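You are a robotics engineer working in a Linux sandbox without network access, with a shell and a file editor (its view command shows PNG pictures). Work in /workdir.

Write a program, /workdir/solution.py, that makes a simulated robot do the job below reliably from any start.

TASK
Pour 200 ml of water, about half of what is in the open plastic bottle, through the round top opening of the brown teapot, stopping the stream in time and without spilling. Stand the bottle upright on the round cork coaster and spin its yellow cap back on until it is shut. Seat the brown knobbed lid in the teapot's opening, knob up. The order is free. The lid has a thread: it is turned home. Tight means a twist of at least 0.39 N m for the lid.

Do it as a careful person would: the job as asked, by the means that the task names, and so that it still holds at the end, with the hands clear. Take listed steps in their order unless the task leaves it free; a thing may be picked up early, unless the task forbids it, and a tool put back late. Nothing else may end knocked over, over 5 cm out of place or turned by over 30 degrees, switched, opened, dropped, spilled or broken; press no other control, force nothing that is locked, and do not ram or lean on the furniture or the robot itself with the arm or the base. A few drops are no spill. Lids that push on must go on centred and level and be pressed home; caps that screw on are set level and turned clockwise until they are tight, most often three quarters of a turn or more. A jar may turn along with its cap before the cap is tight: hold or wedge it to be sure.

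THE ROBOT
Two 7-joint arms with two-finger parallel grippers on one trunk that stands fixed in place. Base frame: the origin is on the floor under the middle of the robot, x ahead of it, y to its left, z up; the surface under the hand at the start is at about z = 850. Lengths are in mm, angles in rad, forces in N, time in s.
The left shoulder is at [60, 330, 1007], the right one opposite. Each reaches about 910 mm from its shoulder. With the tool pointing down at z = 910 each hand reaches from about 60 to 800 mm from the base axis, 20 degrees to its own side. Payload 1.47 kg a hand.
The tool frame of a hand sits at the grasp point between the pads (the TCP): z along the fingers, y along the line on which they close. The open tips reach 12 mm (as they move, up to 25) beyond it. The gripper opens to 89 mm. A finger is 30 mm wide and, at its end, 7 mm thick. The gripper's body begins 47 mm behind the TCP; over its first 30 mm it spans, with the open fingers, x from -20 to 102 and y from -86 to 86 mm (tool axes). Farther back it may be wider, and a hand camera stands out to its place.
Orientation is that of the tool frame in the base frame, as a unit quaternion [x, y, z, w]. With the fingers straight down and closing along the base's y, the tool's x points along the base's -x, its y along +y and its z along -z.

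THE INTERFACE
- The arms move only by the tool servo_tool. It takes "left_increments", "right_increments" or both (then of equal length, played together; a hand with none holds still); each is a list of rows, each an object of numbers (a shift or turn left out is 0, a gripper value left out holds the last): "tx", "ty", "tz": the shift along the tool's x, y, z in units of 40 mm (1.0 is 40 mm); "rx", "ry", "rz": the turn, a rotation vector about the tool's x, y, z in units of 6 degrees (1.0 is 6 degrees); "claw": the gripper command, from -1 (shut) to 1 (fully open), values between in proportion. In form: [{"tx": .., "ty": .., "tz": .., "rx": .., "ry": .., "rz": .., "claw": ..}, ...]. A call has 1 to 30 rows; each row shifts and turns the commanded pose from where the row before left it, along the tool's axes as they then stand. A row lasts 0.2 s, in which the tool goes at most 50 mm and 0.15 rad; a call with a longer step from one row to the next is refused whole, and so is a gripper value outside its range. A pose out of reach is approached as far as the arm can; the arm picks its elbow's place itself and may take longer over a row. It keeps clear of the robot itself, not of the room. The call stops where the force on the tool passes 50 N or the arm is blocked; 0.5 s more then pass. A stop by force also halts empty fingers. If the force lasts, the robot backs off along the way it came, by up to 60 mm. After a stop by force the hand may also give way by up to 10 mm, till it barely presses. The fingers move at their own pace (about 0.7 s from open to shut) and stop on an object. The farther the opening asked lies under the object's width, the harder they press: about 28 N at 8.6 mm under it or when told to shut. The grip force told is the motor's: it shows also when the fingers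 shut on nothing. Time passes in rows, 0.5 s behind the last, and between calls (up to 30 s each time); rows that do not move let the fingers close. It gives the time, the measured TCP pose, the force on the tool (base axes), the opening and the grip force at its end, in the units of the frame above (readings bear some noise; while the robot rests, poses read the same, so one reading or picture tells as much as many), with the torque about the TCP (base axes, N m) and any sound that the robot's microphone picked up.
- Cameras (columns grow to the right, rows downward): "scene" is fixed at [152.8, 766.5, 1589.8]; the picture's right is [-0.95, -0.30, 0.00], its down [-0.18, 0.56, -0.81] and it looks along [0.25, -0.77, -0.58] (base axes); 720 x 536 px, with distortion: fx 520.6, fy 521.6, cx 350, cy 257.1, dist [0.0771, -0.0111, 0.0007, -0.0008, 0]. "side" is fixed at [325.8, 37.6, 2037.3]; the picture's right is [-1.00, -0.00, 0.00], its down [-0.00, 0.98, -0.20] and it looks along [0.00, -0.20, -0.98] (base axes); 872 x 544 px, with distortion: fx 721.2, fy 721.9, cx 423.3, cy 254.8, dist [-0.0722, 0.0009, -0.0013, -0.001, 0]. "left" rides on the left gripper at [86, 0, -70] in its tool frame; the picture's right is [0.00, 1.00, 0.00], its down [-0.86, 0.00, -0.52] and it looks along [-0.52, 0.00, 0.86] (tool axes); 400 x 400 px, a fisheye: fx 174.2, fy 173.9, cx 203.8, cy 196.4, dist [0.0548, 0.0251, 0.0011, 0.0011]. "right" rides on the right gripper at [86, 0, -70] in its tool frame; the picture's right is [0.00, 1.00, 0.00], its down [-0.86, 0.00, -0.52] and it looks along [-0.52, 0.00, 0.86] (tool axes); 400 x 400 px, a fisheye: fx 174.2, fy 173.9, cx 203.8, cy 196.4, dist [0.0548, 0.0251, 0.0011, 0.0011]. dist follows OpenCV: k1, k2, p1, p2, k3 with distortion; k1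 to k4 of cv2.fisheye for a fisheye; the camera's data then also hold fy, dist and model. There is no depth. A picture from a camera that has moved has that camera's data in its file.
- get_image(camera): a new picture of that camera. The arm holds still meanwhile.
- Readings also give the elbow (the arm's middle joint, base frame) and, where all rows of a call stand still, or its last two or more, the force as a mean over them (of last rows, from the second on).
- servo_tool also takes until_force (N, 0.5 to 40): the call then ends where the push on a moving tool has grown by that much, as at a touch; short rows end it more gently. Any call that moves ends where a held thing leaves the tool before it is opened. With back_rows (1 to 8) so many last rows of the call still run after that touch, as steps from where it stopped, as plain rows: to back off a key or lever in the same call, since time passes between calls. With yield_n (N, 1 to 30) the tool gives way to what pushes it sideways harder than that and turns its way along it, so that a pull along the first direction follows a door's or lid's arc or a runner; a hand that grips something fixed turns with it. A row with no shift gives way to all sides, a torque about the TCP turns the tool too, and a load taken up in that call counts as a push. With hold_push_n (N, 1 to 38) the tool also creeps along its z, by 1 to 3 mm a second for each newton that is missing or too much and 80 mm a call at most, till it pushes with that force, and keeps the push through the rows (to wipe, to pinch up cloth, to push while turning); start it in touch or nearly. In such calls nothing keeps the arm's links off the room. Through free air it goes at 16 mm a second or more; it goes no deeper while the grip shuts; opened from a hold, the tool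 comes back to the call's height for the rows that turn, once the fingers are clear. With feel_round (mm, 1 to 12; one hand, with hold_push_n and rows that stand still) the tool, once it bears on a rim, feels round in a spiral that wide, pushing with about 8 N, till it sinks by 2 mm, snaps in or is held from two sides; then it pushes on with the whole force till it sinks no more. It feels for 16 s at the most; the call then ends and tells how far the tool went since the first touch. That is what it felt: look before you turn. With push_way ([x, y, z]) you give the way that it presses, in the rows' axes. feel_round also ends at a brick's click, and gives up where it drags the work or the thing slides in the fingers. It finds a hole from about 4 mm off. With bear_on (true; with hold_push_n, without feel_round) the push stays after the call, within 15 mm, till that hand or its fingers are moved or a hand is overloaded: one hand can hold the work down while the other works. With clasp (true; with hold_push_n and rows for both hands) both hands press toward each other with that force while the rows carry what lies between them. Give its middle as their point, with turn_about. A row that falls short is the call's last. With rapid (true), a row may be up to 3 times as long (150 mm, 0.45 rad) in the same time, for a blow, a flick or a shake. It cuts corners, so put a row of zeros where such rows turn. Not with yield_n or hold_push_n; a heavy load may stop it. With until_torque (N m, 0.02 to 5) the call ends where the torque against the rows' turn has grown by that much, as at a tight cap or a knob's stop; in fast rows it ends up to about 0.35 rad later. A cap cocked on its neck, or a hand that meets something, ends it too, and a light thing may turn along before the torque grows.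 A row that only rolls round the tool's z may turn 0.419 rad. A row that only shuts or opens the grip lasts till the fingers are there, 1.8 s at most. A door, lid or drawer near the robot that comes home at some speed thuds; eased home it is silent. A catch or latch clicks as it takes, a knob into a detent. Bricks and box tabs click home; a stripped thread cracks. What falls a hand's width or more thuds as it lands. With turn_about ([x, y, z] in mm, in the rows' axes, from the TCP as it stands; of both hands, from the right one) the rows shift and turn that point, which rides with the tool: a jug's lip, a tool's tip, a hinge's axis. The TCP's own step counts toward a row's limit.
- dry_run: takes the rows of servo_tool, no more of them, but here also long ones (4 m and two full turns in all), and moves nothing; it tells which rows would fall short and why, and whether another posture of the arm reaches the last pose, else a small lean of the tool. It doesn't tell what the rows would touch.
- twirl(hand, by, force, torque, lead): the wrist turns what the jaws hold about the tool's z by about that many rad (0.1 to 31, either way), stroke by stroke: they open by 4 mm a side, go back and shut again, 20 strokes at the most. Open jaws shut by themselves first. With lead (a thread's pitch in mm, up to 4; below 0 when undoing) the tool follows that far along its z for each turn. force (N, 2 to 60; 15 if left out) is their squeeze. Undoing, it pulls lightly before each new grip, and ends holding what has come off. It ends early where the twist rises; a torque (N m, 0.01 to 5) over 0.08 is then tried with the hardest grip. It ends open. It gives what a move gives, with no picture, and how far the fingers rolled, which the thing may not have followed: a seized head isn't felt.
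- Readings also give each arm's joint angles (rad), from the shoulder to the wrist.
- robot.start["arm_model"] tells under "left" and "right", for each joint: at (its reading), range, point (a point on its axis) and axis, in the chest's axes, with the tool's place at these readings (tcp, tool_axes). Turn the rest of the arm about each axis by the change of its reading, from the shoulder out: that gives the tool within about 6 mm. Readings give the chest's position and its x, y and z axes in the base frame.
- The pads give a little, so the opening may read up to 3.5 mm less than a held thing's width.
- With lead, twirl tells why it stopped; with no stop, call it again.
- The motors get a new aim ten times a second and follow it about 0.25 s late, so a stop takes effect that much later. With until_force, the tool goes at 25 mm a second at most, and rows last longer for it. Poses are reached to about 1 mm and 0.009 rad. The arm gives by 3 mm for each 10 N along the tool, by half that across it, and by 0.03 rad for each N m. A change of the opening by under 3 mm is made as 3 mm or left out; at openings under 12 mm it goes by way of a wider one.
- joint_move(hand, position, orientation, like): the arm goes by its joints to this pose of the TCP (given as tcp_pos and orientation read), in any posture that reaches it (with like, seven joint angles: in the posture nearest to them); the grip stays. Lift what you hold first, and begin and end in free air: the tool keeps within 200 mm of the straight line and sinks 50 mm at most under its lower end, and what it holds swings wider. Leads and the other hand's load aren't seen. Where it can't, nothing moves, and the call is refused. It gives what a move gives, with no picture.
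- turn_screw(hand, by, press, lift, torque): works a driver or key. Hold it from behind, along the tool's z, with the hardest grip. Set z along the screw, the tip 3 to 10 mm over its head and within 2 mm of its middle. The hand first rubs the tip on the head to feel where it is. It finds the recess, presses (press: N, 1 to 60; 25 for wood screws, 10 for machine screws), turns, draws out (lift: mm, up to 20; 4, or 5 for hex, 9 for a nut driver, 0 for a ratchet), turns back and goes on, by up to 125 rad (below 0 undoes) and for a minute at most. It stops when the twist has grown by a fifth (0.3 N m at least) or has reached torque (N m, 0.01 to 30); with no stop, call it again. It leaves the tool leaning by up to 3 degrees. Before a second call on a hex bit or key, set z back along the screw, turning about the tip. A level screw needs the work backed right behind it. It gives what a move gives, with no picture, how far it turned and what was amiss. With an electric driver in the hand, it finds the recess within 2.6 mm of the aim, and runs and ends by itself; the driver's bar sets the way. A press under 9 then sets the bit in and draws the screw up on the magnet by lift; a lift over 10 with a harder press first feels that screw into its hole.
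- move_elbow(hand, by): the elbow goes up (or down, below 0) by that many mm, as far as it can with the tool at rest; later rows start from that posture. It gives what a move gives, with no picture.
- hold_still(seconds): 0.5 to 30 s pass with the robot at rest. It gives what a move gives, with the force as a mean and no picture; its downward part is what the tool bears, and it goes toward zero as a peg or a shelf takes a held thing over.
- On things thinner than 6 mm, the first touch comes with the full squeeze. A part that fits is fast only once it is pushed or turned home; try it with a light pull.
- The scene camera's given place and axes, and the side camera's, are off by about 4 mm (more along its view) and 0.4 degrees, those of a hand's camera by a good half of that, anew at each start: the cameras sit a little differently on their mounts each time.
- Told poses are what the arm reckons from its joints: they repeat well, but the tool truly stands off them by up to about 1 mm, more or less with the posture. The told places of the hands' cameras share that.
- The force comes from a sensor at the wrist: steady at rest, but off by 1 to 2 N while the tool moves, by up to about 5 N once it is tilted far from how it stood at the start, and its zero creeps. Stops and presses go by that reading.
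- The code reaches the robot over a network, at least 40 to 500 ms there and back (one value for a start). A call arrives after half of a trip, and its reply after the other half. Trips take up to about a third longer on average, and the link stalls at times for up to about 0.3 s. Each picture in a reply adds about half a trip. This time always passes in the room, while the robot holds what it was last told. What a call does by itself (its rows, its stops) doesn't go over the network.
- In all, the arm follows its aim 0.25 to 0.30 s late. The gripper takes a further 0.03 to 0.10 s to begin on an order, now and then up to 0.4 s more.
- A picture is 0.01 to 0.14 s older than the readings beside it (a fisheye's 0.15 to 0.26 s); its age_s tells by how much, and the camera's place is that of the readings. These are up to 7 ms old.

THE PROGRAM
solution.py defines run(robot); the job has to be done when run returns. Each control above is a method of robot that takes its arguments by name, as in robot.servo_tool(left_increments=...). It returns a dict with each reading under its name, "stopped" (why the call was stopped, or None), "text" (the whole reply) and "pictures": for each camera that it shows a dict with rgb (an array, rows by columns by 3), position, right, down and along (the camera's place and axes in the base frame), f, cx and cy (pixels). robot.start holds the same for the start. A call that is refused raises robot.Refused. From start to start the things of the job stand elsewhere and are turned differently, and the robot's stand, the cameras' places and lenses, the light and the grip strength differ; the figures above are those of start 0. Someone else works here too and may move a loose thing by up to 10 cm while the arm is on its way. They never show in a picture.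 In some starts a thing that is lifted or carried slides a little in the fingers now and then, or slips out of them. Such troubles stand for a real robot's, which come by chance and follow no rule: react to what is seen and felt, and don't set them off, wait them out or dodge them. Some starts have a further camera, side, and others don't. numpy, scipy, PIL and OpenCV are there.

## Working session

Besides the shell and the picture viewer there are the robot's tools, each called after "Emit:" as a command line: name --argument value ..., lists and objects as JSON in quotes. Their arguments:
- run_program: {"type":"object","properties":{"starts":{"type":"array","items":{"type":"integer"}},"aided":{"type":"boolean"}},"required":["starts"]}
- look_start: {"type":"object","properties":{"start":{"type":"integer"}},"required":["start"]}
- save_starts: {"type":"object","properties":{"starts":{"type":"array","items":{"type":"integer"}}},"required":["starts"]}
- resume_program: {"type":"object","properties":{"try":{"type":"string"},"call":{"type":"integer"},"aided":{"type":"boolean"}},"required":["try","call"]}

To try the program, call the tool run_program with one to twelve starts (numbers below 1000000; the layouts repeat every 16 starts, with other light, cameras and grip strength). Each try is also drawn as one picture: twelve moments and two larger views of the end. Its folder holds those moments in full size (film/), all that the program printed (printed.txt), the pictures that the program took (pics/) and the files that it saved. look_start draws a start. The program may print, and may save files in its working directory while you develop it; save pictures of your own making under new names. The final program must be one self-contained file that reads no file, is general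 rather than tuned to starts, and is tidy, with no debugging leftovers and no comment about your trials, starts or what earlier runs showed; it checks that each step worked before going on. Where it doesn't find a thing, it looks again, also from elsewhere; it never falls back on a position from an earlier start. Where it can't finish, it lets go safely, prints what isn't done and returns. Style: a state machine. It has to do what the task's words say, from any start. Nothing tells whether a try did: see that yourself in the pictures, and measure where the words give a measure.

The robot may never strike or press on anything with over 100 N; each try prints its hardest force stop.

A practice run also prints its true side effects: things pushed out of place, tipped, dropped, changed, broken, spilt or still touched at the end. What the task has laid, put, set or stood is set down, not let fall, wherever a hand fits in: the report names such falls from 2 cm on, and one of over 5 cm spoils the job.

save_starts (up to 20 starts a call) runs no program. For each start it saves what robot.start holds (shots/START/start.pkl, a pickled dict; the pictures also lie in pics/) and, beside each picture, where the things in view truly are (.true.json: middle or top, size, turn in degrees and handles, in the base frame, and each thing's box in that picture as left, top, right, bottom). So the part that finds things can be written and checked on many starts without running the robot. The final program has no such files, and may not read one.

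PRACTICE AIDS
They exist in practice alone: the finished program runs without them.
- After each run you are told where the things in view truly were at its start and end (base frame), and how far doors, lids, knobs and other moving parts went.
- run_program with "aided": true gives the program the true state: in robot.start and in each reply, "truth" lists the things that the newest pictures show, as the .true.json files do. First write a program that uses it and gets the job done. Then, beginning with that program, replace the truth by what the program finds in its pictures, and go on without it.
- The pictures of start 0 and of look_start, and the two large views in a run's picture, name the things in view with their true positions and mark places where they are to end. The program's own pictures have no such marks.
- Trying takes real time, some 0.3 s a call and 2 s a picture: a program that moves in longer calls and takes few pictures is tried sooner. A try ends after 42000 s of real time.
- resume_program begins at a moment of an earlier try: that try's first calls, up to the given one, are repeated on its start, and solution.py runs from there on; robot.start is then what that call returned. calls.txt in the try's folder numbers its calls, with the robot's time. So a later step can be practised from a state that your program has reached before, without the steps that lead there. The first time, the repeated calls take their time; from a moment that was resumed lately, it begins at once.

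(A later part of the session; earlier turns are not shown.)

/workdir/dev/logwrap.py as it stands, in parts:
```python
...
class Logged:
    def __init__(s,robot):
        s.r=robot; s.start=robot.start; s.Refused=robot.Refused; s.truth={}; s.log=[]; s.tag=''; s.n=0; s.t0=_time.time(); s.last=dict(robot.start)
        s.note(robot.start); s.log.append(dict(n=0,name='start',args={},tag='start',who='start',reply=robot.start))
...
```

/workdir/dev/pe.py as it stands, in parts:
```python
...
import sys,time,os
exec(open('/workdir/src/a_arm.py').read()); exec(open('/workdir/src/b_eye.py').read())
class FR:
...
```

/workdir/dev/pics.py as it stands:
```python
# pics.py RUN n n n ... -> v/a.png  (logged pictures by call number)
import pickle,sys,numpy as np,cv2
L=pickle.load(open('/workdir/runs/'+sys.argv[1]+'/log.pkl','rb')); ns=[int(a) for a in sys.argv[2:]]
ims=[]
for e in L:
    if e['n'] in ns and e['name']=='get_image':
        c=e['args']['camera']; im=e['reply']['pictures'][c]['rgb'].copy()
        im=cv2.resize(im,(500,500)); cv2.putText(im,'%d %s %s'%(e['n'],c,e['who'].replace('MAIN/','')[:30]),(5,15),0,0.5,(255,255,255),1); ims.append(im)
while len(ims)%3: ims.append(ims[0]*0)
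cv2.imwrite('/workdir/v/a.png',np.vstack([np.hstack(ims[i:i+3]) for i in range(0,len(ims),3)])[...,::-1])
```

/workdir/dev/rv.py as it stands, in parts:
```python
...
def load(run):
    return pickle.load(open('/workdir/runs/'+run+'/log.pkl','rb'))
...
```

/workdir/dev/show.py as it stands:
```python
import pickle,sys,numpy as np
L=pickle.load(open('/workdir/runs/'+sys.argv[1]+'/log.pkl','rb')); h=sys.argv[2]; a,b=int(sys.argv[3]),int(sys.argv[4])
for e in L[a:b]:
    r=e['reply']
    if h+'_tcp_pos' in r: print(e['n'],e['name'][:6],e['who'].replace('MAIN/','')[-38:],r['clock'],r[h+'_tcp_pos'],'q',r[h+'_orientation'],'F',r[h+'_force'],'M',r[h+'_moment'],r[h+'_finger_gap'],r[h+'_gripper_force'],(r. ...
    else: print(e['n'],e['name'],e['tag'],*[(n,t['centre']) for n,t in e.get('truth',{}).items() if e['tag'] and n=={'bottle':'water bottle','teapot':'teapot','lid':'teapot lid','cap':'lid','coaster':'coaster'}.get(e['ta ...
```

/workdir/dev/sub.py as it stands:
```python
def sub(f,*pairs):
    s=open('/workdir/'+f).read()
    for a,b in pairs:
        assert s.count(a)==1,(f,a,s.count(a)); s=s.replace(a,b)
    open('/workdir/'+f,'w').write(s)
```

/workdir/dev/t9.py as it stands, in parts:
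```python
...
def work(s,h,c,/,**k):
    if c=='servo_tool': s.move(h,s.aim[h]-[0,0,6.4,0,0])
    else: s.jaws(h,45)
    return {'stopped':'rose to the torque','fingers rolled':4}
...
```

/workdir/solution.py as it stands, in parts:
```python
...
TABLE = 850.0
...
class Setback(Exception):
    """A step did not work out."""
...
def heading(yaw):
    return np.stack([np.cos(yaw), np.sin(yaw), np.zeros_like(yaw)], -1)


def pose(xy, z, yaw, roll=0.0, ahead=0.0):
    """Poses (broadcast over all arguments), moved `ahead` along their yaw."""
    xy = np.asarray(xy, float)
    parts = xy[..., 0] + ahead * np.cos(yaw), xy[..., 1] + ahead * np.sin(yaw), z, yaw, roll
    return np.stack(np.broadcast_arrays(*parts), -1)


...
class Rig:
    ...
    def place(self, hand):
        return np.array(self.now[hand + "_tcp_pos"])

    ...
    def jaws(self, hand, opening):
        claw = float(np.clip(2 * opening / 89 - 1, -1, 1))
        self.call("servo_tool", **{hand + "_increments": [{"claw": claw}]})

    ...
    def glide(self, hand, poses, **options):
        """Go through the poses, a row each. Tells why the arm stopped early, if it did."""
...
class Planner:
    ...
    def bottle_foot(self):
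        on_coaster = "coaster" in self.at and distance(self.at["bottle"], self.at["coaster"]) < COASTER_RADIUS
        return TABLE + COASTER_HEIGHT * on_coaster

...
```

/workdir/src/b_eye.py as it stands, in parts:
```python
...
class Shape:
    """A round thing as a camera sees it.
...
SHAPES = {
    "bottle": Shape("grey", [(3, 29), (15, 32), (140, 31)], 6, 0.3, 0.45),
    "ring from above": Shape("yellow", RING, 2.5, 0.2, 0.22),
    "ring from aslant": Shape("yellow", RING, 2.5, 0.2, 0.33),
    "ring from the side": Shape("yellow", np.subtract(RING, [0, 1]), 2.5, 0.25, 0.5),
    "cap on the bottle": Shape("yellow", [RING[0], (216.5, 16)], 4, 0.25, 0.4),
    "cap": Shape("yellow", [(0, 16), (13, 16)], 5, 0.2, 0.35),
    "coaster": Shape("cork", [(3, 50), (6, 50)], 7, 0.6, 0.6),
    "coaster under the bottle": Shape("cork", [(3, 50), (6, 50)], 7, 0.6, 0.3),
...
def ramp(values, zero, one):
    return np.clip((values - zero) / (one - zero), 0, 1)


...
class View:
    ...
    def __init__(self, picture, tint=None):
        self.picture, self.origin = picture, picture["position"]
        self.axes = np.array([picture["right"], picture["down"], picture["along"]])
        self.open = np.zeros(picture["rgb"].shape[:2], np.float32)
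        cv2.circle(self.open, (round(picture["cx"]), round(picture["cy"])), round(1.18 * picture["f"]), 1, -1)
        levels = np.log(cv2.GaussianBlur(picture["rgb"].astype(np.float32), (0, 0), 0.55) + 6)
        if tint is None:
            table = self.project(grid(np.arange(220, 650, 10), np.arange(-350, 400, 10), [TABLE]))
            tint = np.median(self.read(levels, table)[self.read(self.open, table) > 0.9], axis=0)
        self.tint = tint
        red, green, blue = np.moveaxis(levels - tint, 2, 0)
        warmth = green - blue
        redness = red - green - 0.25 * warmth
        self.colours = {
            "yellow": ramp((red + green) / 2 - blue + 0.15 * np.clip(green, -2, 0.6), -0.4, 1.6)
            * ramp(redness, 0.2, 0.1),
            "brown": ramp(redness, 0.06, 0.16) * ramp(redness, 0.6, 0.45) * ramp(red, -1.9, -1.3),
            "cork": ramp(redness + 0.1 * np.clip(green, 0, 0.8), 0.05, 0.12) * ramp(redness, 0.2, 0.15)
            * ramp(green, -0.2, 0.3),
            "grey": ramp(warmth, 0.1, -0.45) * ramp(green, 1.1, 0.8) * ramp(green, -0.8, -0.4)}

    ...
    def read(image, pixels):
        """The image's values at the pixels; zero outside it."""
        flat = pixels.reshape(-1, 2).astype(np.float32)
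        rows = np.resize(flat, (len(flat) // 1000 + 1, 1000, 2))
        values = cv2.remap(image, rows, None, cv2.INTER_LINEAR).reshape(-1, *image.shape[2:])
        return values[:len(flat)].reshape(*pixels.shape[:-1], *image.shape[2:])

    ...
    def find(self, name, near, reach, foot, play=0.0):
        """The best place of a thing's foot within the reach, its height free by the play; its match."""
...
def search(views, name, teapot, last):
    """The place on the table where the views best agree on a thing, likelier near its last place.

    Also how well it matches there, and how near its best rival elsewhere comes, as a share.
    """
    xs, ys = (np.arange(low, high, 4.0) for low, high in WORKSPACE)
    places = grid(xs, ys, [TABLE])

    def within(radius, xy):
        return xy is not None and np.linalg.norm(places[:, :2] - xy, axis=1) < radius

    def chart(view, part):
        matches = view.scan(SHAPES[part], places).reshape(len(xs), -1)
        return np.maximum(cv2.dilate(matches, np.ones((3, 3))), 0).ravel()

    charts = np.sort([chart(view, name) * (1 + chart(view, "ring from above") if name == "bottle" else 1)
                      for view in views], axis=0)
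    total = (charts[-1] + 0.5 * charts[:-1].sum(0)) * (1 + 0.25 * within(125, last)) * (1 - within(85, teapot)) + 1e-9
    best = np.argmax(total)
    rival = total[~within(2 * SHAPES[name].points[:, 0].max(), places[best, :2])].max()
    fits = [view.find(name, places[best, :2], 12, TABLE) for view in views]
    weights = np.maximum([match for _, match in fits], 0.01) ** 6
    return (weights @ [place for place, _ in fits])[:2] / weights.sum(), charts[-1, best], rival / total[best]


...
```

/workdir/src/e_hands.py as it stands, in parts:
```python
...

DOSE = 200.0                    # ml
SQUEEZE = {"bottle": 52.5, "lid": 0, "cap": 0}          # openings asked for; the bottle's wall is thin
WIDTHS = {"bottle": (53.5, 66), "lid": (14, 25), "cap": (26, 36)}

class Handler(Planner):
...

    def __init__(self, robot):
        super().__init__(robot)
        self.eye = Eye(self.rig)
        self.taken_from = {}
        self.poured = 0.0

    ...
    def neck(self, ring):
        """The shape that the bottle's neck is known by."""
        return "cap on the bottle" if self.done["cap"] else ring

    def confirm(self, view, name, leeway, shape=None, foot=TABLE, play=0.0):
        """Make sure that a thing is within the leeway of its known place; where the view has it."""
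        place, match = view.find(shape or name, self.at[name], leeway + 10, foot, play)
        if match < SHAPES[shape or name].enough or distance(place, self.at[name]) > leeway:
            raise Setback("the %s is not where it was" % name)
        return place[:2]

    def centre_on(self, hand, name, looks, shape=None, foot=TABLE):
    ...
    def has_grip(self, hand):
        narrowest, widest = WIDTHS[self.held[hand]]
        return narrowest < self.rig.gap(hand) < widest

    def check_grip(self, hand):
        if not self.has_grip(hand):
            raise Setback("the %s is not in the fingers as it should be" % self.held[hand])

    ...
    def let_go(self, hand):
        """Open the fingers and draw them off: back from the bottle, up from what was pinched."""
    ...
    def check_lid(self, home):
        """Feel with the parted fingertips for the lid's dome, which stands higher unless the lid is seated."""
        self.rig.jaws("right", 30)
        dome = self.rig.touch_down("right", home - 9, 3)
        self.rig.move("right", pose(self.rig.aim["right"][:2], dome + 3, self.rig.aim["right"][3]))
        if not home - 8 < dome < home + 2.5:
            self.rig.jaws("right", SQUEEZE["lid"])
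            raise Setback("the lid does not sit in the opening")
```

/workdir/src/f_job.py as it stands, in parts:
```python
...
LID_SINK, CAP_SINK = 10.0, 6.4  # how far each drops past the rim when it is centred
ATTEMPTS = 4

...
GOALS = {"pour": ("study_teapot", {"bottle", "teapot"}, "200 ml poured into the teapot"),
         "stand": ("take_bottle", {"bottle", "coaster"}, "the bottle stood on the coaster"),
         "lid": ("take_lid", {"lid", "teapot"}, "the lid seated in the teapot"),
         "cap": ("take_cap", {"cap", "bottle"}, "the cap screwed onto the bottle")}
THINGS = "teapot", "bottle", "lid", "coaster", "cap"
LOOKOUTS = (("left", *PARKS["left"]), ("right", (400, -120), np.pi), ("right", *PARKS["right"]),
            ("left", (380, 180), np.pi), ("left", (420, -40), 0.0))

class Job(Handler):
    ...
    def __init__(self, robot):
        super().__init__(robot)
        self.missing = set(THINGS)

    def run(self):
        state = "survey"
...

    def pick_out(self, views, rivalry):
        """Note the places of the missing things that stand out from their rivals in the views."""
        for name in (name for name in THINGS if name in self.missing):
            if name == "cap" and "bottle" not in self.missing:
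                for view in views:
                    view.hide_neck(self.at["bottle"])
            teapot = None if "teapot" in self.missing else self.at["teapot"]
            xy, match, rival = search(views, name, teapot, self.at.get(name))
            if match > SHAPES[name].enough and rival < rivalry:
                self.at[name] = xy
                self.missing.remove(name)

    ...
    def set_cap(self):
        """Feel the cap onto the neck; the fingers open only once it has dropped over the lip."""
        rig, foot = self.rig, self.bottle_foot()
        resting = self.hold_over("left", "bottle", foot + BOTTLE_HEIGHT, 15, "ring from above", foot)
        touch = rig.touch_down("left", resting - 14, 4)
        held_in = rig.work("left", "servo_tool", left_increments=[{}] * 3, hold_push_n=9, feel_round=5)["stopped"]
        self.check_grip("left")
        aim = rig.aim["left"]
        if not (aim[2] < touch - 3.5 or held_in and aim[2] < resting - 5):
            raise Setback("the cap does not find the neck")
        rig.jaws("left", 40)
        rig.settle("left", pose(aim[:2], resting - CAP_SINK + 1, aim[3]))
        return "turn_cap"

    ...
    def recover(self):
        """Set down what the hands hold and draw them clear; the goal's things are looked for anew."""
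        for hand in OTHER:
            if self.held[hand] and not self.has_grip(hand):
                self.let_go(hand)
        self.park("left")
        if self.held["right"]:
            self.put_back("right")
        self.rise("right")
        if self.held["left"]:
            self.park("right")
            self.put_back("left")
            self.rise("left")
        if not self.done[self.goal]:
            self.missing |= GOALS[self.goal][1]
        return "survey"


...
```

```bash
cd /workdir && python3 - <<'E'
exec(open('dev/sub.py').read())
sub('src/b_eye.py',
('''    "cap": Shape("yellow", [(0, 16), (13, 16)], 5, 0.2, 0.35),
''','''    "cap": Shape("yellow", [(0, 16), (13, 16)], 5, 0.2, 0.55),
    "cap from afar": Shape("bright yellow", [(0, 16), (13, 16)], 5, 0.5, 0.35),
'''),
('''        self.colours = {
            "yellow": ramp((red + green) / 2 - blue + 0.15 * np.clip(green, -2, 0.6), -0.4, 1.6)
            * ramp(redness, 0.2, 0.1),
''','''        yellow = ramp((red + green) / 2 - blue + 0.15 * np.clip(green, -2, 0.6), -0.4, 1.6) * ramp(redness, 0.2, 0.1)
        self.colours = {
            "yellow": yellow,
            "bright yellow": ramp(yellow, 0.3, 0.65) * ramp(green, -0.5, 0.9),
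'''),
('''    charts = np.sort([chart(view, name) * (1 + chart(view, "ring from above") if name == "bottle" else 1)
''','''    name = "cap from afar" if name == "cap" else name
    charts = np.sort([chart(view, name) * (1 + chart(view, "ring from above") if name == "bottle" else 1)
'''),
('''    Also how well it matches there, and how near its best rival elsewhere comes, as a share.
''','''    Also whether it matches well enough there, and how near its best rival comes, as a share.
'''),
('''    return (weights @ [place for place, _ in fits])[:2] / weights.sum(), charts[-1, best], rival / total[best]
''','''    xy = (weights @ [place for place, _ in fits])[:2] / weights.sum()
    return xy, charts[-1, best] > SHAPES[name].enough, rival / total[best]
'''))
sub('src/e_hands.py',
('''        self.taken_from = {}
''','''        self.missing = set(THINGS)
        self.taken_from = {}
'''),
('''DOSE = 200.0                    # ml
''','''DOSE = 200.0                    # ml
THINGS = "teapot", "bottle", "lid", "coaster", "cap"
'''),
('''    def confirm(self, view,''','''    def lose(self, name):
        self.missing.add(name)
        raise Setback("the %s is not where it was" % name)

    def confirm(self, view,'''),
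('''> leeway:
            raise Setback("the %s is not where it was" % name)
''','''> leeway:
            self.lose(name)
'''),
('''> 18:
            raise Setback("the %s is not where it was" % name)
''','''> 18:
            self.lose(name)
'''),
('''            raise Setback("the lid does not sit in the opening")
''','''            raise Setback("the lid does not sit in the opening")

    def cap_is_caught(self):
        """Nudge the cap to either side: once it is over the neck, the neck holds it back."""
        rig, pushes = self.rig, []
        aim, at_rest = rig.aim["left"], np.array(rig.now["left_force"])
        for way in heading(aim[3] + np.array([-0.5, 0.5]) * np.pi):
            rig.glide("left", [aim, pose(aim[:2] + 5 * way[:2], aim[2], aim[3])])
            pushes.append(way @ (at_rest - rig.now["left_force"]))
        rig.glide("left", [aim])
        return min(pushes) > 1.5
'''))
sub('src/f_job.py',
('ATTEMPTS = 4','ATTEMPTS = 5'),
('''THINGS = "teapot", "bottle", "lid", "coaster", "cap"
''',''),
('''("left", (380, 180), np.pi), ("left", (420, -40), 0.0))''','''("left", (380, 180), np.pi))'''),
('''    def __init__(self, robot):
        super().__init__(robot)
        self.missing = set(THINGS)

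''',''),
('''        for name in (name for name in THINGS if name in self.missing):
''','''        if "bottle" in self.missing and "bottle" in self.at and self.still_on_coaster(views):
            self.missing.remove("bottle")
        for name in (name for name in THINGS if name in self.missing):
'''),
('''    def pick_out(self, views, rivalry):
''','''    def still_on_coaster(self, views):
        """Against the cork the bottle hardly stands out, so there any sign of it will do."""
        foot = self.bottle_foot()
        return foot > TABLE and any(view.find(part, self.at["bottle"], 12, foot)[1] > SHAPES[part].enough
                                    for view in views for part in ("bottle", self.neck("ring from aslant")))

    def pick_out(self, views, rivalry):
'''),
('''            xy, match, rival = search(views, name, teapot, self.at.get(name))
            if match > SHAPES[name].enough and rival < rivalry:
''','''            xy, matches, rival = search(views, name, teapot, self.at.get(name))
            if matches and rival < rivalry:
'''),
('''        held_in = rig.work("left", "servo_tool", left_increments=[{}] * 3, hold_push_n=9, feel_round=5)["stopped"]
        self.check_grip("left")
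        aim = rig.aim["left"]
        if not (aim[2] < touch - 3.5 or held_in and aim[2] < resting - 5):
            raise Setback("the cap does not find the neck")
        rig.jaws("left", 40)
''','''        if not (touch < resting - 4 and self.cap_is_caught()):
            held_in = rig.work("left", "servo_tool", left_increments=[{}] * 3, hold_push_n=9, feel_round=5)["stopped"]
            height = rig.place("left")[2]
            if not (height < touch - 3.5 or held_in and height < resting - 5):
                raise Setback("the cap does not find the neck")
        self.check_grip("left")
        aim = rig.aim["left"]
        rig.jaws("left", 40)
'''),
('''the hands hold and draw them clear; the goal's things are looked for anew."""''','''the hands hold and draw them clear; what they have lost is looked for anew."""'''),
('''            if self.held[hand] and not self.has_grip(hand):
                self.let_go(hand)
''','''            if self.held[hand] and not self.has_grip(hand):
                self.missing.add(self.held[hand])
                self.let_go(hand)
'''),
('''        if not self.done[self.goal]:
            self.missing |= GOALS[self.goal][1]
''',''))
E
cat src/*.py dev/logwrap.py dev/x7.py > solution.py && python3 -c "import ast;ast.parse(open('solution.py').read())"; cat dev/t9.py | head -80
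```

```text
# planner test: kinematic stand-in, true places, layouts shaken about
exec(open('dev/fake.py').read())
import os, traceback, io, contextlib
from multiprocessing import Pool
SRC=''.join(open(f).read() for f in sorted(glob.glob('src/*.py')))
SRC=SRC.replace("        return sum(np.where(margin < 0","        WHY.append([(m<0).sum() for m,_ in margins_and_comforts])\n        return sum(np.where(margin < 0")
ns={'WHY':[]}; exec(SRC,ns); Job,Rig,pose,heading=ns['Job'],ns['Rig'],ns['pose'],ns['heading']; Fake=make(ns)
TRUE={'bottle':'water bottle','teapot':'teapot','lid':'teapot lid','cap':'lid','coaster':'coaster'}
W={}
class V:
    def find(s,name,near,reach,foot,play=0):
        n='bottle' if 'ring' in name or name=='cap on the bottle' else 'coaster' if 'coaster' in name else 'teapot' if 'teapot' in name else name
        if W['fail'] and W['rng'].random()<W['fail']: return np.append(near,foot),0.
        return np.append(W[n],foot),1.
    def hide_neck(s,xy): pass
    def spout_votes(s,xy): return ns['ROUND']@heading(W['spout'])
class E:
    def __init__(s,rig): pass
    def look(s,h,held): return V()
    def height_of_grip(s,v,n): return W['gh']
ns['Eye']=E; ns['search']=lambda v,n,t,l:(W[n].copy(),1.,0.)
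def td(s,h,low,force,step=1.5):
    j=W['job']; up=0 if force==8 else {'bottle':15,'lid':8 if force==4 else 7,'cap':14 if force==4 else 8}[j.held[h]]
    s.move(h,pose(s.aim[h][:2],low+up,s.aim[h][3])); return s.place(h)[2]
Rig.touch_down=td
def work(s,h,c,/,**k):
    if c=='servo_tool': s.move(h,s.aim[h]-[0,0,6.4,0,0])
    else: s.jaws(h,45)
    return {'stopped':'rose to the torque','fingers rolled':4}
Rig.work=work
def dose(s,w): s.poured=200; W['info']+=' yaw %.0f side %d lift %d'%(np.degrees(w[0]),w[1],w[2])
Job.dose=dose
ol=Job.let_go
def lg(s,h):
    if s.held[h]=='bottle': W['bottle']=s.rig.place(h)[:2]+5*heading(s.rig.aim[h][3])[:2]
    ol(s,h)
Job.let_go=lg
oi=ns['NoWay'].__init__
def ni(s,h):
    oi(s,h); who=[f.name for f in traceback.extract_stack() if f.filename=='<string>'][1:]
    j=W['job']; W['info']+='\n      other aim %s elbow %s coaster %s teapot %s'%(j.rig.aim[ns['OTHER'][h]].round(),j.rig.balls(ns['OTHER'][h])[4].round(),W['coaster'].round(),W['teapot'].round()); W['info']+='\n      noway %s %s aim %s q %s %s'%(h,'/'.join(who),j.rig.aim[h].round(1),j.rig.joints(h).round(2),{k:v for k,v in zip('linkfloor handfloor wrist-things hand-things other stand own1 own2 limits ease'.split(),np.sum(ns['WHY'][-25:],0).tolist()) if v})
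ns['NoWay'].__init__=ni
def one(a):
    s,k=a; rng=np.random.default_rng(1000*s+k); T=truth(s); W.clear(); W.update(info='',rng=rng,fail=float(os.environ.get('FAIL',0)),gh=105+(k>0)*rng.uniform(-3,13))
    for n,t in TRUE.items(): W[n]=np.array(T[t]['centre'][:2],float)+rng.normal(0,float(os.environ.get('SD',4)),2)*(k>0)
    W['spout']=np.radians(T['teapot']['yaw']+180+(k>0)*rng.normal(0,4)); W['teapot']-=3.5*heading(W['spout'])[:2]
    if k>0 and rng.random()<.5:
        for _ in range(50):
            p=W['lid']+rng.uniform(40,100)*heading(rng.uniform(0,6.3))[:2]
            if p[0]>190 and ns['distance'](p,W['teapot'])>150 and ns['distance'](p,W['bottle'])>100: W['lid']=p; break
    f=Fake(pickle.load(open(f'shots/{s}/start.pkl','rb')),T); t=time.time(); j=W['job']=Job(f); out=io.StringIO()
    with contextlib.redirect_stdout(out): j.run()
    return '%s start %d(%d)/%d %.0fs sim %.0f %s %s %s'%('ok ' if all(j.done.values()) else 'BAD',s,s%16,k,time.time()-t,f.clock,sum(j.setbacks.values()) or '',W['info'],out.getvalue().replace('poured about 200 ml','').replace('\n',' | '))
if __name__=='__main__':
    jobs=eval(sys.argv[1])
    with Pool(2) as P:
        for r in P.imap(one,jobs): print(r,flush=True)
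```

Emit:
run_program --starts '[1,2,3,4,5,6,7,8]'

```text
start 1: the program ran to its end; ended at 361 s after 221 calls; force stops 0; side effects: none; picture: runs/018_start1/film.png
truly, at the start (base frame, mm): water bottle middle [479.0, -7.0, 956.0], turned 112.0 degrees; teapot middle [516.0, -204.0, 909.0], turned -176.0 degrees; coaster middle [236.0, 340.0, 853.0], turned -137.0 degrees; teapot lid middle [254.0, -292.0, 870.0], turned 2.0 degrees; lid middle [280.0, -50.0, 856.0], turned -90.0 degrees; stapled receipt bundle middle [341.0, -430.0, 865.0], turned -95.0 degrees; rubber stamp middle [480.0, 100.0, 889.0], turned -80.0 degrees; front blue clip middle [226.0, -493.0, 905.0], turned to 160.0 degrees (shut 0.0, open 160.0); clear plastic box middle [338.0, -497.0, 891.0], turned -92.0 degrees
truly, at the end (base frame, mm): water bottle middle [234.0, 341.0, 962.0], turned -157.0 degrees; teapot middle [516.0, -202.0, 909.0], turned 180.0 degrees; coaster middle [236.0, 340.0, 853.0], turned -137.0 degrees; teapot lid middle [511.0, -205.0, 979.0], turned -47.0 degrees; lid middle [234.0, 341.0, 1066.0], turned -117.0 degrees; ink pad middle [530.0, 250.0, 858.0], turned -90.0 degrees; rubber stamp middle [480.0, 100.0, 889.0], turned -80.0 degrees
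truly, parts that move: front blue clip turns from 0 (shut) to 160 (open) degrees: 160 at the start, 160 to 160 on the way, 160 at the end; back blue clip turns from 0 (shut) to 160 (open) degrees: 160 at the start, 160 to 160 on the way, 160 at the end; printer feed button slides from 0 (shut) to 3 (open) mm: -0 at the start, -0 to -0 on the way, -0 at the end
poured about 214 ml
at {'teapot': [512.0, -204.0], 'bottle': [230.0, 344.0], 'lid': [254.0, -292.0], 'coaster': [234.0, 338.0], 'cap': [279.0, -50.0]} spout 0 rolled [9.425, 4.538] t 361

start 2: the program ran to its end; ended at 477 s after 299 calls; force stops 1, the hardest at 59 N; side effects: none; picture: runs/018_start2/film.png
truly, at the start (base frame, mm): water bottle middle [256.0, 122.0, 956.0], turned -62.0 degrees; teapot middle [421.0, -190.0, 909.0], turned 13.0 degrees; coaster middle [346.0, 436.0, 853.0], turned 30.0 degrees; teapot lid middle [201.0, -32.0, 870.0], turned 174.0 degrees; rubber stamp middle [480.0, 150.0, 889.0], turned -80.0 degrees; lid middle [280.0, 0.0, 856.0], turned -90.0 degrees; ink pad middle [530.0, 300.0, 858.0], turned -90.0 degrees
truly, at the end (base frame, mm): water bottle middle [345.0, 439.0, 962.0], turned -120.0 degrees; teapot middle [421.0, -189.0, 909.0], turned 8.0 degrees; coaster middle [346.0, 437.0, 853.0], turned 30.0 degrees; teapot lid middle [424.0, -188.0, 979.0], turned -14.0 degrees; lid middle [345.0, 439.0, 1066.0], turned 54.0 degrees; ink pad middle [530.0, 300.0, 858.0], turned -90.0 degrees; rubber stamp middle [480.0, 150.0, 889.0], turned -80.0 degrees; printer feed button middle [707.0, 320.0, 937.0], slid to -0.0 (shut 0.0, open 3.0)
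truly, parts that move: back blue clip turns from 0 (shut) to 160 (open) degrees: 160 at the start, 160 to 160 on the way, 160 at the end; front blue clip turns from 0 (shut) to 160 (open) degrees: 160 at the start, 160 to 160 on the way, 160 at the end; printer feed button slides from 0 (shut) to 3 (open) mm: -0 at the start, -0 to -0 on the way, -0 at the end
take_lid: the lid is not where it was
  STOP 172 MAIN/seat_lid/work the force on the tool passed its limit at 59 N (the readings are from after the stop); the commanded pose is now the measured one
set_cap: the cap does not find the neck
poured about 205 ml
at {'teapot': [425.0, -189.0], 'bottle': [345.0, 440.0], 'lid': [206.0, -103.0], 'coaster': [344.0, 435.0], 'cap': [273.0, 0.0]} spout 190 rolled [0.349, 4.398] t 477

start 3: the program ran to its end; ended at 383 s after 244 calls; force stops 0; side effects: none; picture: runs/018_start3/film.png
truly, at the start (base frame, mm): water bottle middle [360.0, 66.0, 956.0], turned 87.0 degrees; teapot middle [536.0, -224.0, 909.0], turned -84.0 degrees; coaster middle [320.0, 372.0, 853.0], turned 7.0 degrees; teapot lid middle [281.0, -252.0, 870.0], turned 148.0 degrees; lid middle [330.0, -100.0, 856.0], turned -90.0 degrees; rubber stamp middle [530.0, 50.0, 889.0], turned -80.0 degrees; ink pad middle [580.0, 200.0, 858.0], turned -90.0 degrees
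truly, at the end (base frame, mm): water bottle middle [322.0, 374.0, 962.0], turned 90.0 degrees; teapot middle [536.0, -224.0, 909.0], turned -85.0 degrees; coaster middle [320.0, 373.0, 853.0], turned 7.0 degrees; teapot lid middle [535.0, -229.0, 979.0], turned -161.0 degrees; lid middle [322.0, 374.0, 1066.0], turned -93.0 degrees; ink pad middle [580.0, 200.0, 858.0], turned -90.0 degrees; rubber stamp middle [530.0, 50.0, 889.0], turned -80.0 degrees
truly, parts that move: back blue clip turns from 0 (shut) to 160 (open) degrees: 160 at the start, 160 to 160 on the way, 160 at the end; front blue clip turns from 0 (shut) to 160 (open) degrees: 160 at the start, 160 to 160 on the way, 160 at the end; printer feed button slides from 0 (shut) to 3 (open) mm: -0 at the start, -0 to -0 on the way, -0 at the end
poured about 201 ml
at {'teapot': [535.0, -227.0], 'bottle': [321.0, 377.0], 'lid': [281.0, -252.0], 'coaster': [320.0, 373.0], 'cap': [329.0, -100.0]} spout 100 rolled [9.425, 4.555] t 383

start 4: the program ran to its end; ended at 385 s after 219 calls; force stops 0; side effects: none; picture: runs/018_start4/film.png
truly, at the start (base frame, mm): water bottle middle [228.0, -94.0, 956.0], turned -94.0 degrees; teapot middle [509.0, -216.0, 909.0], turned 86.0 degrees; coaster middle [302.0, 409.0, 853.0], turned -156.0 degrees; teapot lid middle [361.0, -233.0, 870.0], turned -72.0 degrees; rubber stamp middle [530.0, 100.0, 889.0], turned -80.0 degrees; lid middle [330.0, -50.0, 856.0], turned -90.0 degrees; binder clip middle [650.0, 70.0, 858.0], turned -60.0 degrees; ink pad middle [580.0, 250.0, 858.0], turned -90.0 degrees; voucher card middle [668.0, -50.0, 850.0], turned -87.0 degrees
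truly, at the end (base frame, mm): water bottle middle [298.0, 412.0, 962.0], turned -121.0 degrees; teapot middle [509.0, -216.0, 909.0], turned 85.0 degrees; coaster middle [302.0, 409.0, 853.0], turned -156.0 degrees; teapot lid middle [509.0, -212.0, 979.0], turned -34.0 degrees; lid middle [298.0, 412.0, 1066.0], turned -164.0 degrees; ink pad middle [580.0, 250.0, 858.0], turned -90.0 degrees; rubber stamp middle [530.0, 100.0, 889.0], turned -80.0 degrees
truly, parts that move: front blue clip turns from 0 (shut) to 160 (open) degrees: 160 at the start, 160 to 160 on the way, 160 at the end; back blue clip turns from 0 (shut) to 160 (open) degrees: 160 at the start, 160 to 160 on the way, 160 at the end; left bar cupboard door turns from 0 (shut) to 108 (open) degrees: 0 at the start, 0 to 0 on the way, 0 at the end; printer feed button slides from 0 (shut) to 3 (open) mm: -0 at the start, -0 to -0 on the way, -0 at the end
poured about 198 ml
at {'teapot': [509.0, -213.0], 'lid': [361.0, -234.0], 'coaster': [299.0, 411.0], 'cap': [329.0, -51.0], 'bottle': [298.0, 413.0]} spout 270 rolled [9.425, 4.538] t 384

start 5: the program ran to its end; ended at 406 s after 216 calls; force stops 0; side effects: none; picture: runs/018_start5/film.png
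truly, at the start (base frame, mm): water bottle middle [184.0, 67.0, 956.0], turned 13.0 degrees; teapot middle [623.0, -326.0, 909.0], turned -90.0 degrees; coaster middle [283.0, 195.0, 853.0], turned 29.0 degrees; teapot lid middle [267.0, -339.0, 870.0], turned 8.0 degrees; rubber stamp middle [480.0, 50.0, 889.0], turned -80.0 degrees; lid middle [280.0, -100.0, 856.0], turned -90.0 degrees; ink pad middle [530.0, 200.0, 858.0], turned -90.0 degrees; binder clip middle [600.0, 20.0, 858.0], turned -60.0 degrees
truly, at the end (base frame, mm): water bottle middle [280.0, 195.0, 962.0], turned -30.0 degrees; teapot middle [620.0, -326.0, 909.0], turned -90.0 degrees; coaster middle [283.0, 195.0, 853.0], turned 29.0 degrees; teapot lid middle [622.0, -327.0, 979.0], turned 33.0 degrees; lid middle [280.0, 195.0, 1066.0], turned -131.0 degrees; rubber stamp middle [480.0, 50.0, 889.0], turned -80.0 degrees; ink pad middle [530.0, 200.0, 858.0], turned -90.0 degrees; binder clip middle [600.0, 20.0, 858.0], turned -60.0 degrees
truly, parts that move: back blue clip turns from 0 (shut) to 160 (open) degrees: 160 at the start, 160 to 160 on the way, 160 at the end; front blue clip turns from 0 (shut) to 160 (open) degrees: 160 at the start, 160 to 160 on the way, 160 at the end; printer feed button slides from 0 (shut) to 3 (open) mm: -0 at the start, -0 to -0 on the way, -0 at the end
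poured about 197 ml
at {'teapot': [622.0, -329.0], 'bottle': [280.0, 193.0], 'lid': [267.0, -339.0], 'coaster': [281.0, 195.0], 'cap': [279.0, -100.0]} spout 90 rolled [9.425, 4.468] t 406

start 6: the program ran to its end; ended at 375 s after 216 calls; force stops 0; side effects: none; picture: runs/018_start6/film.png
truly, at the start (base frame, mm): water bottle middle [268.0, 100.0, 956.0], turned -171.0 degrees; teapot middle [687.0, -234.0, 909.0], turned 176.0 degrees; coaster middle [256.0, 236.0, 853.0], turned -26.0 degrees; teapot lid middle [367.0, -213.0, 870.0], turned -83.0 degrees; rubber stamp middle [530.0, 100.0, 889.0], turned -80.0 degrees; lid middle [330.0, -50.0, 856.0], turned -90.0 degrees; ink pad middle [580.0, 250.0, 858.0], turned -90.0 degrees
truly, at the end (base frame, mm): water bottle middle [256.0, 236.0, 962.0], turned -166.0 degrees; teapot middle [686.0, -235.0, 909.0], turned 174.0 degrees; coaster middle [256.0, 236.0, 853.0], turned -26.0 degrees; teapot lid middle [681.0, -233.0, 979.0], turned -99.0 degrees; lid middle [256.0, 236.0, 1066.0], turned -49.0 degrees; rubber stamp middle [530.0, 100.0, 889.0], turned -80.0 degrees; ink pad middle [580.0, 250.0, 858.0], turned -90.0 degrees
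truly, parts that move: back blue clip turns from 0 (shut) to 160 (open) degrees: 160 at the start, 160 to 160 on the way, 160 at the end; front blue clip turns from 0 (shut) to 160 (open) degrees: 160 at the start, 160 to 160 on the way, 160 at the end; printer feed button slides from 0 (shut) to 3 (open) mm: -0 at the start, -0 to -0 on the way, -0 at the end
poured about 202 ml
at {'teapot': [683.0, -234.0], 'bottle': [254.0, 241.0], 'lid': [367.0, -213.0], 'coaster': [256.0, 239.0], 'cap': [331.0, -50.0]} spout 0 rolled [9.425, 4.433] t 375

start 7: the program ran to its end; ended at 469 s after 263 calls; force stops 0; side effects: none; picture: runs/018_start7/film.png
truly, at the start (base frame, mm): water bottle middle [347.0, 101.0, 956.0], turned -60.0 degrees; teapot middle [471.0, -179.0, 909.0], turned -108.0 degrees; coaster middle [203.0, 336.0, 853.0], turned 108.0 degrees; teapot lid middle [206.0, -71.0, 870.0], turned 179.0 degrees; lid middle [280.0, -50.0, 856.0], turned -90.0 degrees; rubber stamp middle [480.0, 100.0, 889.0], turned -80.0 degrees
truly, at the end (base frame, mm): water bottle middle [200.0, 340.0, 962.0], turned 15.0 degrees; teapot middle [471.0, -180.0, 909.0], turned -109.0 degrees; coaster middle [203.0, 336.0, 853.0], turned 108.0 degrees; teapot lid middle [469.0, -182.0, 979.0], turned -103.0 degrees; lid middle [368.0, 394.0, 856.0], turned 97.0 degrees; ink pad middle [530.0, 250.0, 858.0], turned -90.0 degrees; rubber stamp middle [480.0, 100.0, 889.0], turned -80.0 degrees
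truly, parts that move: back blue clip turns from 0 (shut) to 160 (open) degrees: 160 at the start, 160 to 160 on the way, 160 at the end; front blue clip turns from 0 (shut) to 160 (open) degrees: 160 at the start, 160 to 160 on the way, 160 at the end; printer feed button slides from 0 (shut) to 3 (open) mm: -0 at the start, -0 to -0 on the way, -0 at the end
  STOP 27 MAIN/take_bottle/move stopped in row 5 (right hand): the held thing left the tool; the commanded pose is now the measured one
take_bottle: stopped in row 5 (right hand): the held thing left the tool; the commanded pose is now the measured one
take_lid: the lid is not where it was
  HEARD 255 MAIN/turn_cap/work thud
poured about 200 ml
at {'teapot': [470.0, -184.0], 'bottle': [197.0, 341.0], 'lid': [234.0, -117.0], 'coaster': [202.0, 336.0], 'cap': [279.0, -51.0]} spout 70 rolled [9.425, 7.313] t 469

start 8: the program ran to its end; ended at 384 s after 218 calls; force stops 0; side effects: none; picture: runs/018_start8/film.png
truly, at the start (base frame, mm): water bottle middle [235.0, -123.0, 956.0], turned 170.0 degrees; teapot middle [651.0, -317.0, 909.0], turned 140.0 degrees; coaster middle [392.0, 100.0, 853.0], turned -145.0 degrees; teapot lid middle [433.0, -55.0, 870.0], turned -179.0 degrees; rubber stamp middle [530.0, 50.0, 889.0], turned -80.0 degrees; front blue clip middle [276.0, -543.0, 905.0], turned to 160.0 degrees (shut 0.0, open 160.0); stapled receipt bundle middle [391.0, -480.0, 865.0], turned -95.0 degrees; clear plastic box middle [388.0, -547.0, 891.0], turned -92.0 degrees; ink pad middle [580.0, 200.0, 858.0], turned -90.0 degrees; binder clip middle [650.0, 20.0, 858.0], turned -60.0 degrees; back blue clip middle [500.0, -551.0, 905.0], turned to 160.0 degrees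 (shut 0.0, open 160.0); lid middle [330.0, -100.0, 856.0], turned -90.0 degrees; pen middle [720.0, 90.0, 855.0], turned -20.0 degrees; voucher card middle [668.0, -100.0, 850.0], turned -87.0 degrees
truly, at the end (base frame, mm): water bottle middle [390.0, 98.0, 962.0], turned 136.0 degrees; teapot middle [650.0, -317.0, 909.0], turned 140.0 degrees; coaster middle [392.0, 100.0, 853.0], turned -145.0 degrees; teapot lid middle [649.0, -315.0, 979.0], turned 141.0 degrees; lid middle [390.0, 98.0, 1066.0], turned -157.0 degrees; rubber stamp middle [530.0, 50.0, 889.0], turned -80.0 degrees; ink pad middle [580.0, 200.0, 858.0], turned -90.0 degrees; binder clip middle [650.0, 20.0, 858.0], turned -60.0 degrees
truly, parts that move: front blue clip turns from 0 (shut) to 160 (open) degrees: 160 at the start, 160 to 160 on the way, 160 at the end; back blue clip turns from 0 (shut) to 160 (open) degrees: 160 at the start, 160 to 160 on the way, 160 at the end; printer feed button slides from 0 (shut) to 3 (open) mm: -0 at the start, -0 to -0 on the way, -0 at the end
poured about 203 ml
at {'teapot': [647.0, -316.0], 'bottle': [390.0, 101.0], 'lid': [434.0, -55.0], 'coaster': [390.0, 103.0], 'cap': [329.0, -101.0]} spout 320 rolled [9.425, 3.997] t 384
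```

```bash
cd /workdir && python3 dev/show.py 018_start7 left 240 258 | cut -c1-270; grep -E "^(2[2-6][0-9]) " runs/018_start7/fits.txt; python3 - <<'E'
import pickle
L=pickle.load(open('runs/018_start7/log.pkl','rb')); print(L[255]['reply']['text'][:1500])
E
python3 dev/pics.py 018_start7 $(seq 238 263)
```

```text
240 servo_ set_cap/hold_over/centre_on/move 392.1 [211.7, 345.9, 1140.2] q [-0.174, 0.985, 0.0, -0.002] F [0.0, 0.2, 0.5] M [-0.03, 0.02, 0.0] 30.8 26.6  
241 get_image 
242 servo_ set_cap/hold_over/centre_on/move 398.7 [183.2, 335.1, 1139.5] q [0.985, 0.175, 0.003, -0.002] F [0.1, 0.4, 0.2] M [-0.06, 0.02, 0.0] 30.8 26.5  
243 get_image 
244 servo_ set_cap/hold_over/move 400.2 [197.6, 340.4, 1114.9] q [0.985, 0.174, 0.0, 0.002] F [-0.1, 0.3, 0.4] M [-0.04, -0.01, 0.0] 30.8 26.4  
245 servo_ set_cap/hold_over/settle/move 401.4 [197.4, 340.2, 1105.1] q [0.985, 0.174, -0.003, -0.001] F [-0.2, 0.3, 0.4] M [-0.03, -0.02, 0.02] 30.8 26.0  
246 servo_ set_cap/touch_down 405.5 [197.6, 340.6, 1080.9] q [0.985, 0.174, 0.0, 0.002] F [-0.1, 0.4, 0.4] M [-0.05, -0.01, 0.01] 30.8 25.9  
247 servo_ set_cap/cap_is_caught 406.6 [198.9, 337.0, 1081.4] q [0.985, 0.174, 0.004, -0.003] F [-0.1, 4.1, 0.7] M [0.02, 0.02, -0.02] 30.8 26.5  
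248 servo_ set_cap/cap_is_caught 407.8 [196.1, 343.8, 1080.6] q [0.985, 0.172, -0.003, 0.001] F [1.1, -2.0, 0.4] M [-0.04, 0.0, 0.0] 30.8 26.7  
249 servo_ set_cap/cap_is_caught 408.7 [196.9, 341.2, 1080.8] q [0.985, 0.172, -0.002, 0.0] F [-0.3, 0.2, -0.2] M [-0.02, -0.05, 0.0] 30.8 26.5  
250 servo_ set_cap/jaws 409.8 [196.9, 341.3, 1080.9] q [0.985, 0.173, 0.0, 0.003] F [-0.2, 0.3, 0.3] M [-0.04, -0.03, 0.0] 40.2 0.1  
251 servo_ set_cap/settle/move 410.9 [197.5, 340.8, 1089.4] q [0.985, 0.173, -0.001, -0.004] F [-0.1, 0.3, 0.2] M [-0.03, -0.02, 0.0] 40.2 0.0  
252 servo_ set_cap/settle/move 411.9 [197.4, 341.0, 1089.5] q [0.984, 0.177, 0.001, 0.003] F [-0.1, 0.3, 0.2] M [-0.04, 0.0, 0.0] 40.2 0.1  
253 servo_ set_cap/settle/move 412.8 [197.1, 339.9, 1090.4] q [0.985, 0.173, 0.0, -0.004] F [0.0, 0.4, 0.4] M [-0.07, 0.01, 0.01] 40.2 0.1  
254 servo_ set_cap/settle/move 413.8 [197.2, 340.5, 1089.1] q [0.985, 0.173, 0.0, 0.003] F [0.1, 0.5, 0.4] M [-0.06, 0.02, 0.0] 40.2 0.0  
255 twirl turn_cap/work 454.6 [197.5, 341.4, 1090.2] q [-0.388, 0.922, -0.004, 0.001] F [0.0, 0.5, 0.4] M [-0.08, 0.0, 0.0] 39.8 0.1 the twist at the wrist rose to the torque asked for thud
256 servo_ turn_cap/let_go/jaws 455.7 [197.5, 341.4, 1090.2] q [-0.388, 0.922, -0.004, 0.001] F [0.1, 0.4, 0.3] M [-0.07, 0.03, 0.0] 59.7 0.0  
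257 servo_ turn_cap/let_go/move 457.5 [197.2, 341.5, 1125.0] q [-0.387, 0.922, 0.0, -0.002] F [0.0, 0.4, 0.4] M [-0.05, 0.0, 0.0] 59.7 0.2  
220 take_cap/pinch cap [274.6, -53.8, 850.0] 0.95 5.5
228 steady_bottle/grasp_bottle ring from aslant [196.6, 337.0, 856.0] 0.62 5.9
230 steady_bottle/grasp_bottle ring from aslant [197.6, 339.8, 856.0] 0.76 3.0
232 steady_bottle/grasp_bottle ring from the side [197.4, 339.9, 854.0] 0.78 0.2
234 steady_bottle/grasp_bottle ring from the side [196.0, 341.4, 854.0] 0.85 2.2
236 steady_bottle/grasp_bottle ring from the side [196.0, 341.1, 853.0] 0.88 2.0
241 set_cap/hold_over/centre_on ring from above [192.0, 341.0, 856.0] 0.47 5.9
243 set_cap/hold_over/centre_on ring from above [202.8, 340.2, 856.0] 0.52 5.0
261 turn_cap/check_standing cap on the bottle [183.4, 350.6, 853.0] 0.46 17.2
261 turn_cap/check_standing coaster under the bottle [202.0, 338.1, 850.0] 0.62 2.2
clock: 454.6
left_tcp_pos: [197.5, 341.4, 1090.2]
left_orientation: [-0.388, 0.922, -0.004, 0.001]
left_force: [0.0, 0.5, 0.4]
left_mean force: [-0.04, 0.39, 0.36]
left_moment: [-0.08, 0.0, 0.0]
left_finger_gap: 39.8
left_gripper_force: 0.1
left_joint angles: [0.86, -1.306, -0.293, 2.438, -0.305, 1.972, -1.689]
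left_elbow: [-104.1, 544.0, 1132.0]
right_tcp_pos: [202.0, 338.3, 961.1]
right_orientation: [0.196, 0.731, 0.171, -0.631]
right_force: [0.7, 0.3, 1.4]
right_mean force: [0.71, 0.54, 1.02]
right_moment: [-0.03, 0.03, 0.09]
right_finger_gap: 56.9
right_gripper_force: 11.5
right_joint angles: [1.072, 0.86, -0.113, 1.286, 1.497, 1.578, -2.152]
right_elbow: [188.1, -108.1, 1158.1]
chest position: [-0.1, 0.1, 1007.1]
chest axes: [[1.0, 0.0, 0.0], [0.0, 1.0, 0.0], [0.0, 0.0, 1.0]]
heard: thud
fingers rolled: 7.313
strokes: 5
stopped: the twist at the wrist rose to the torque asked for
```

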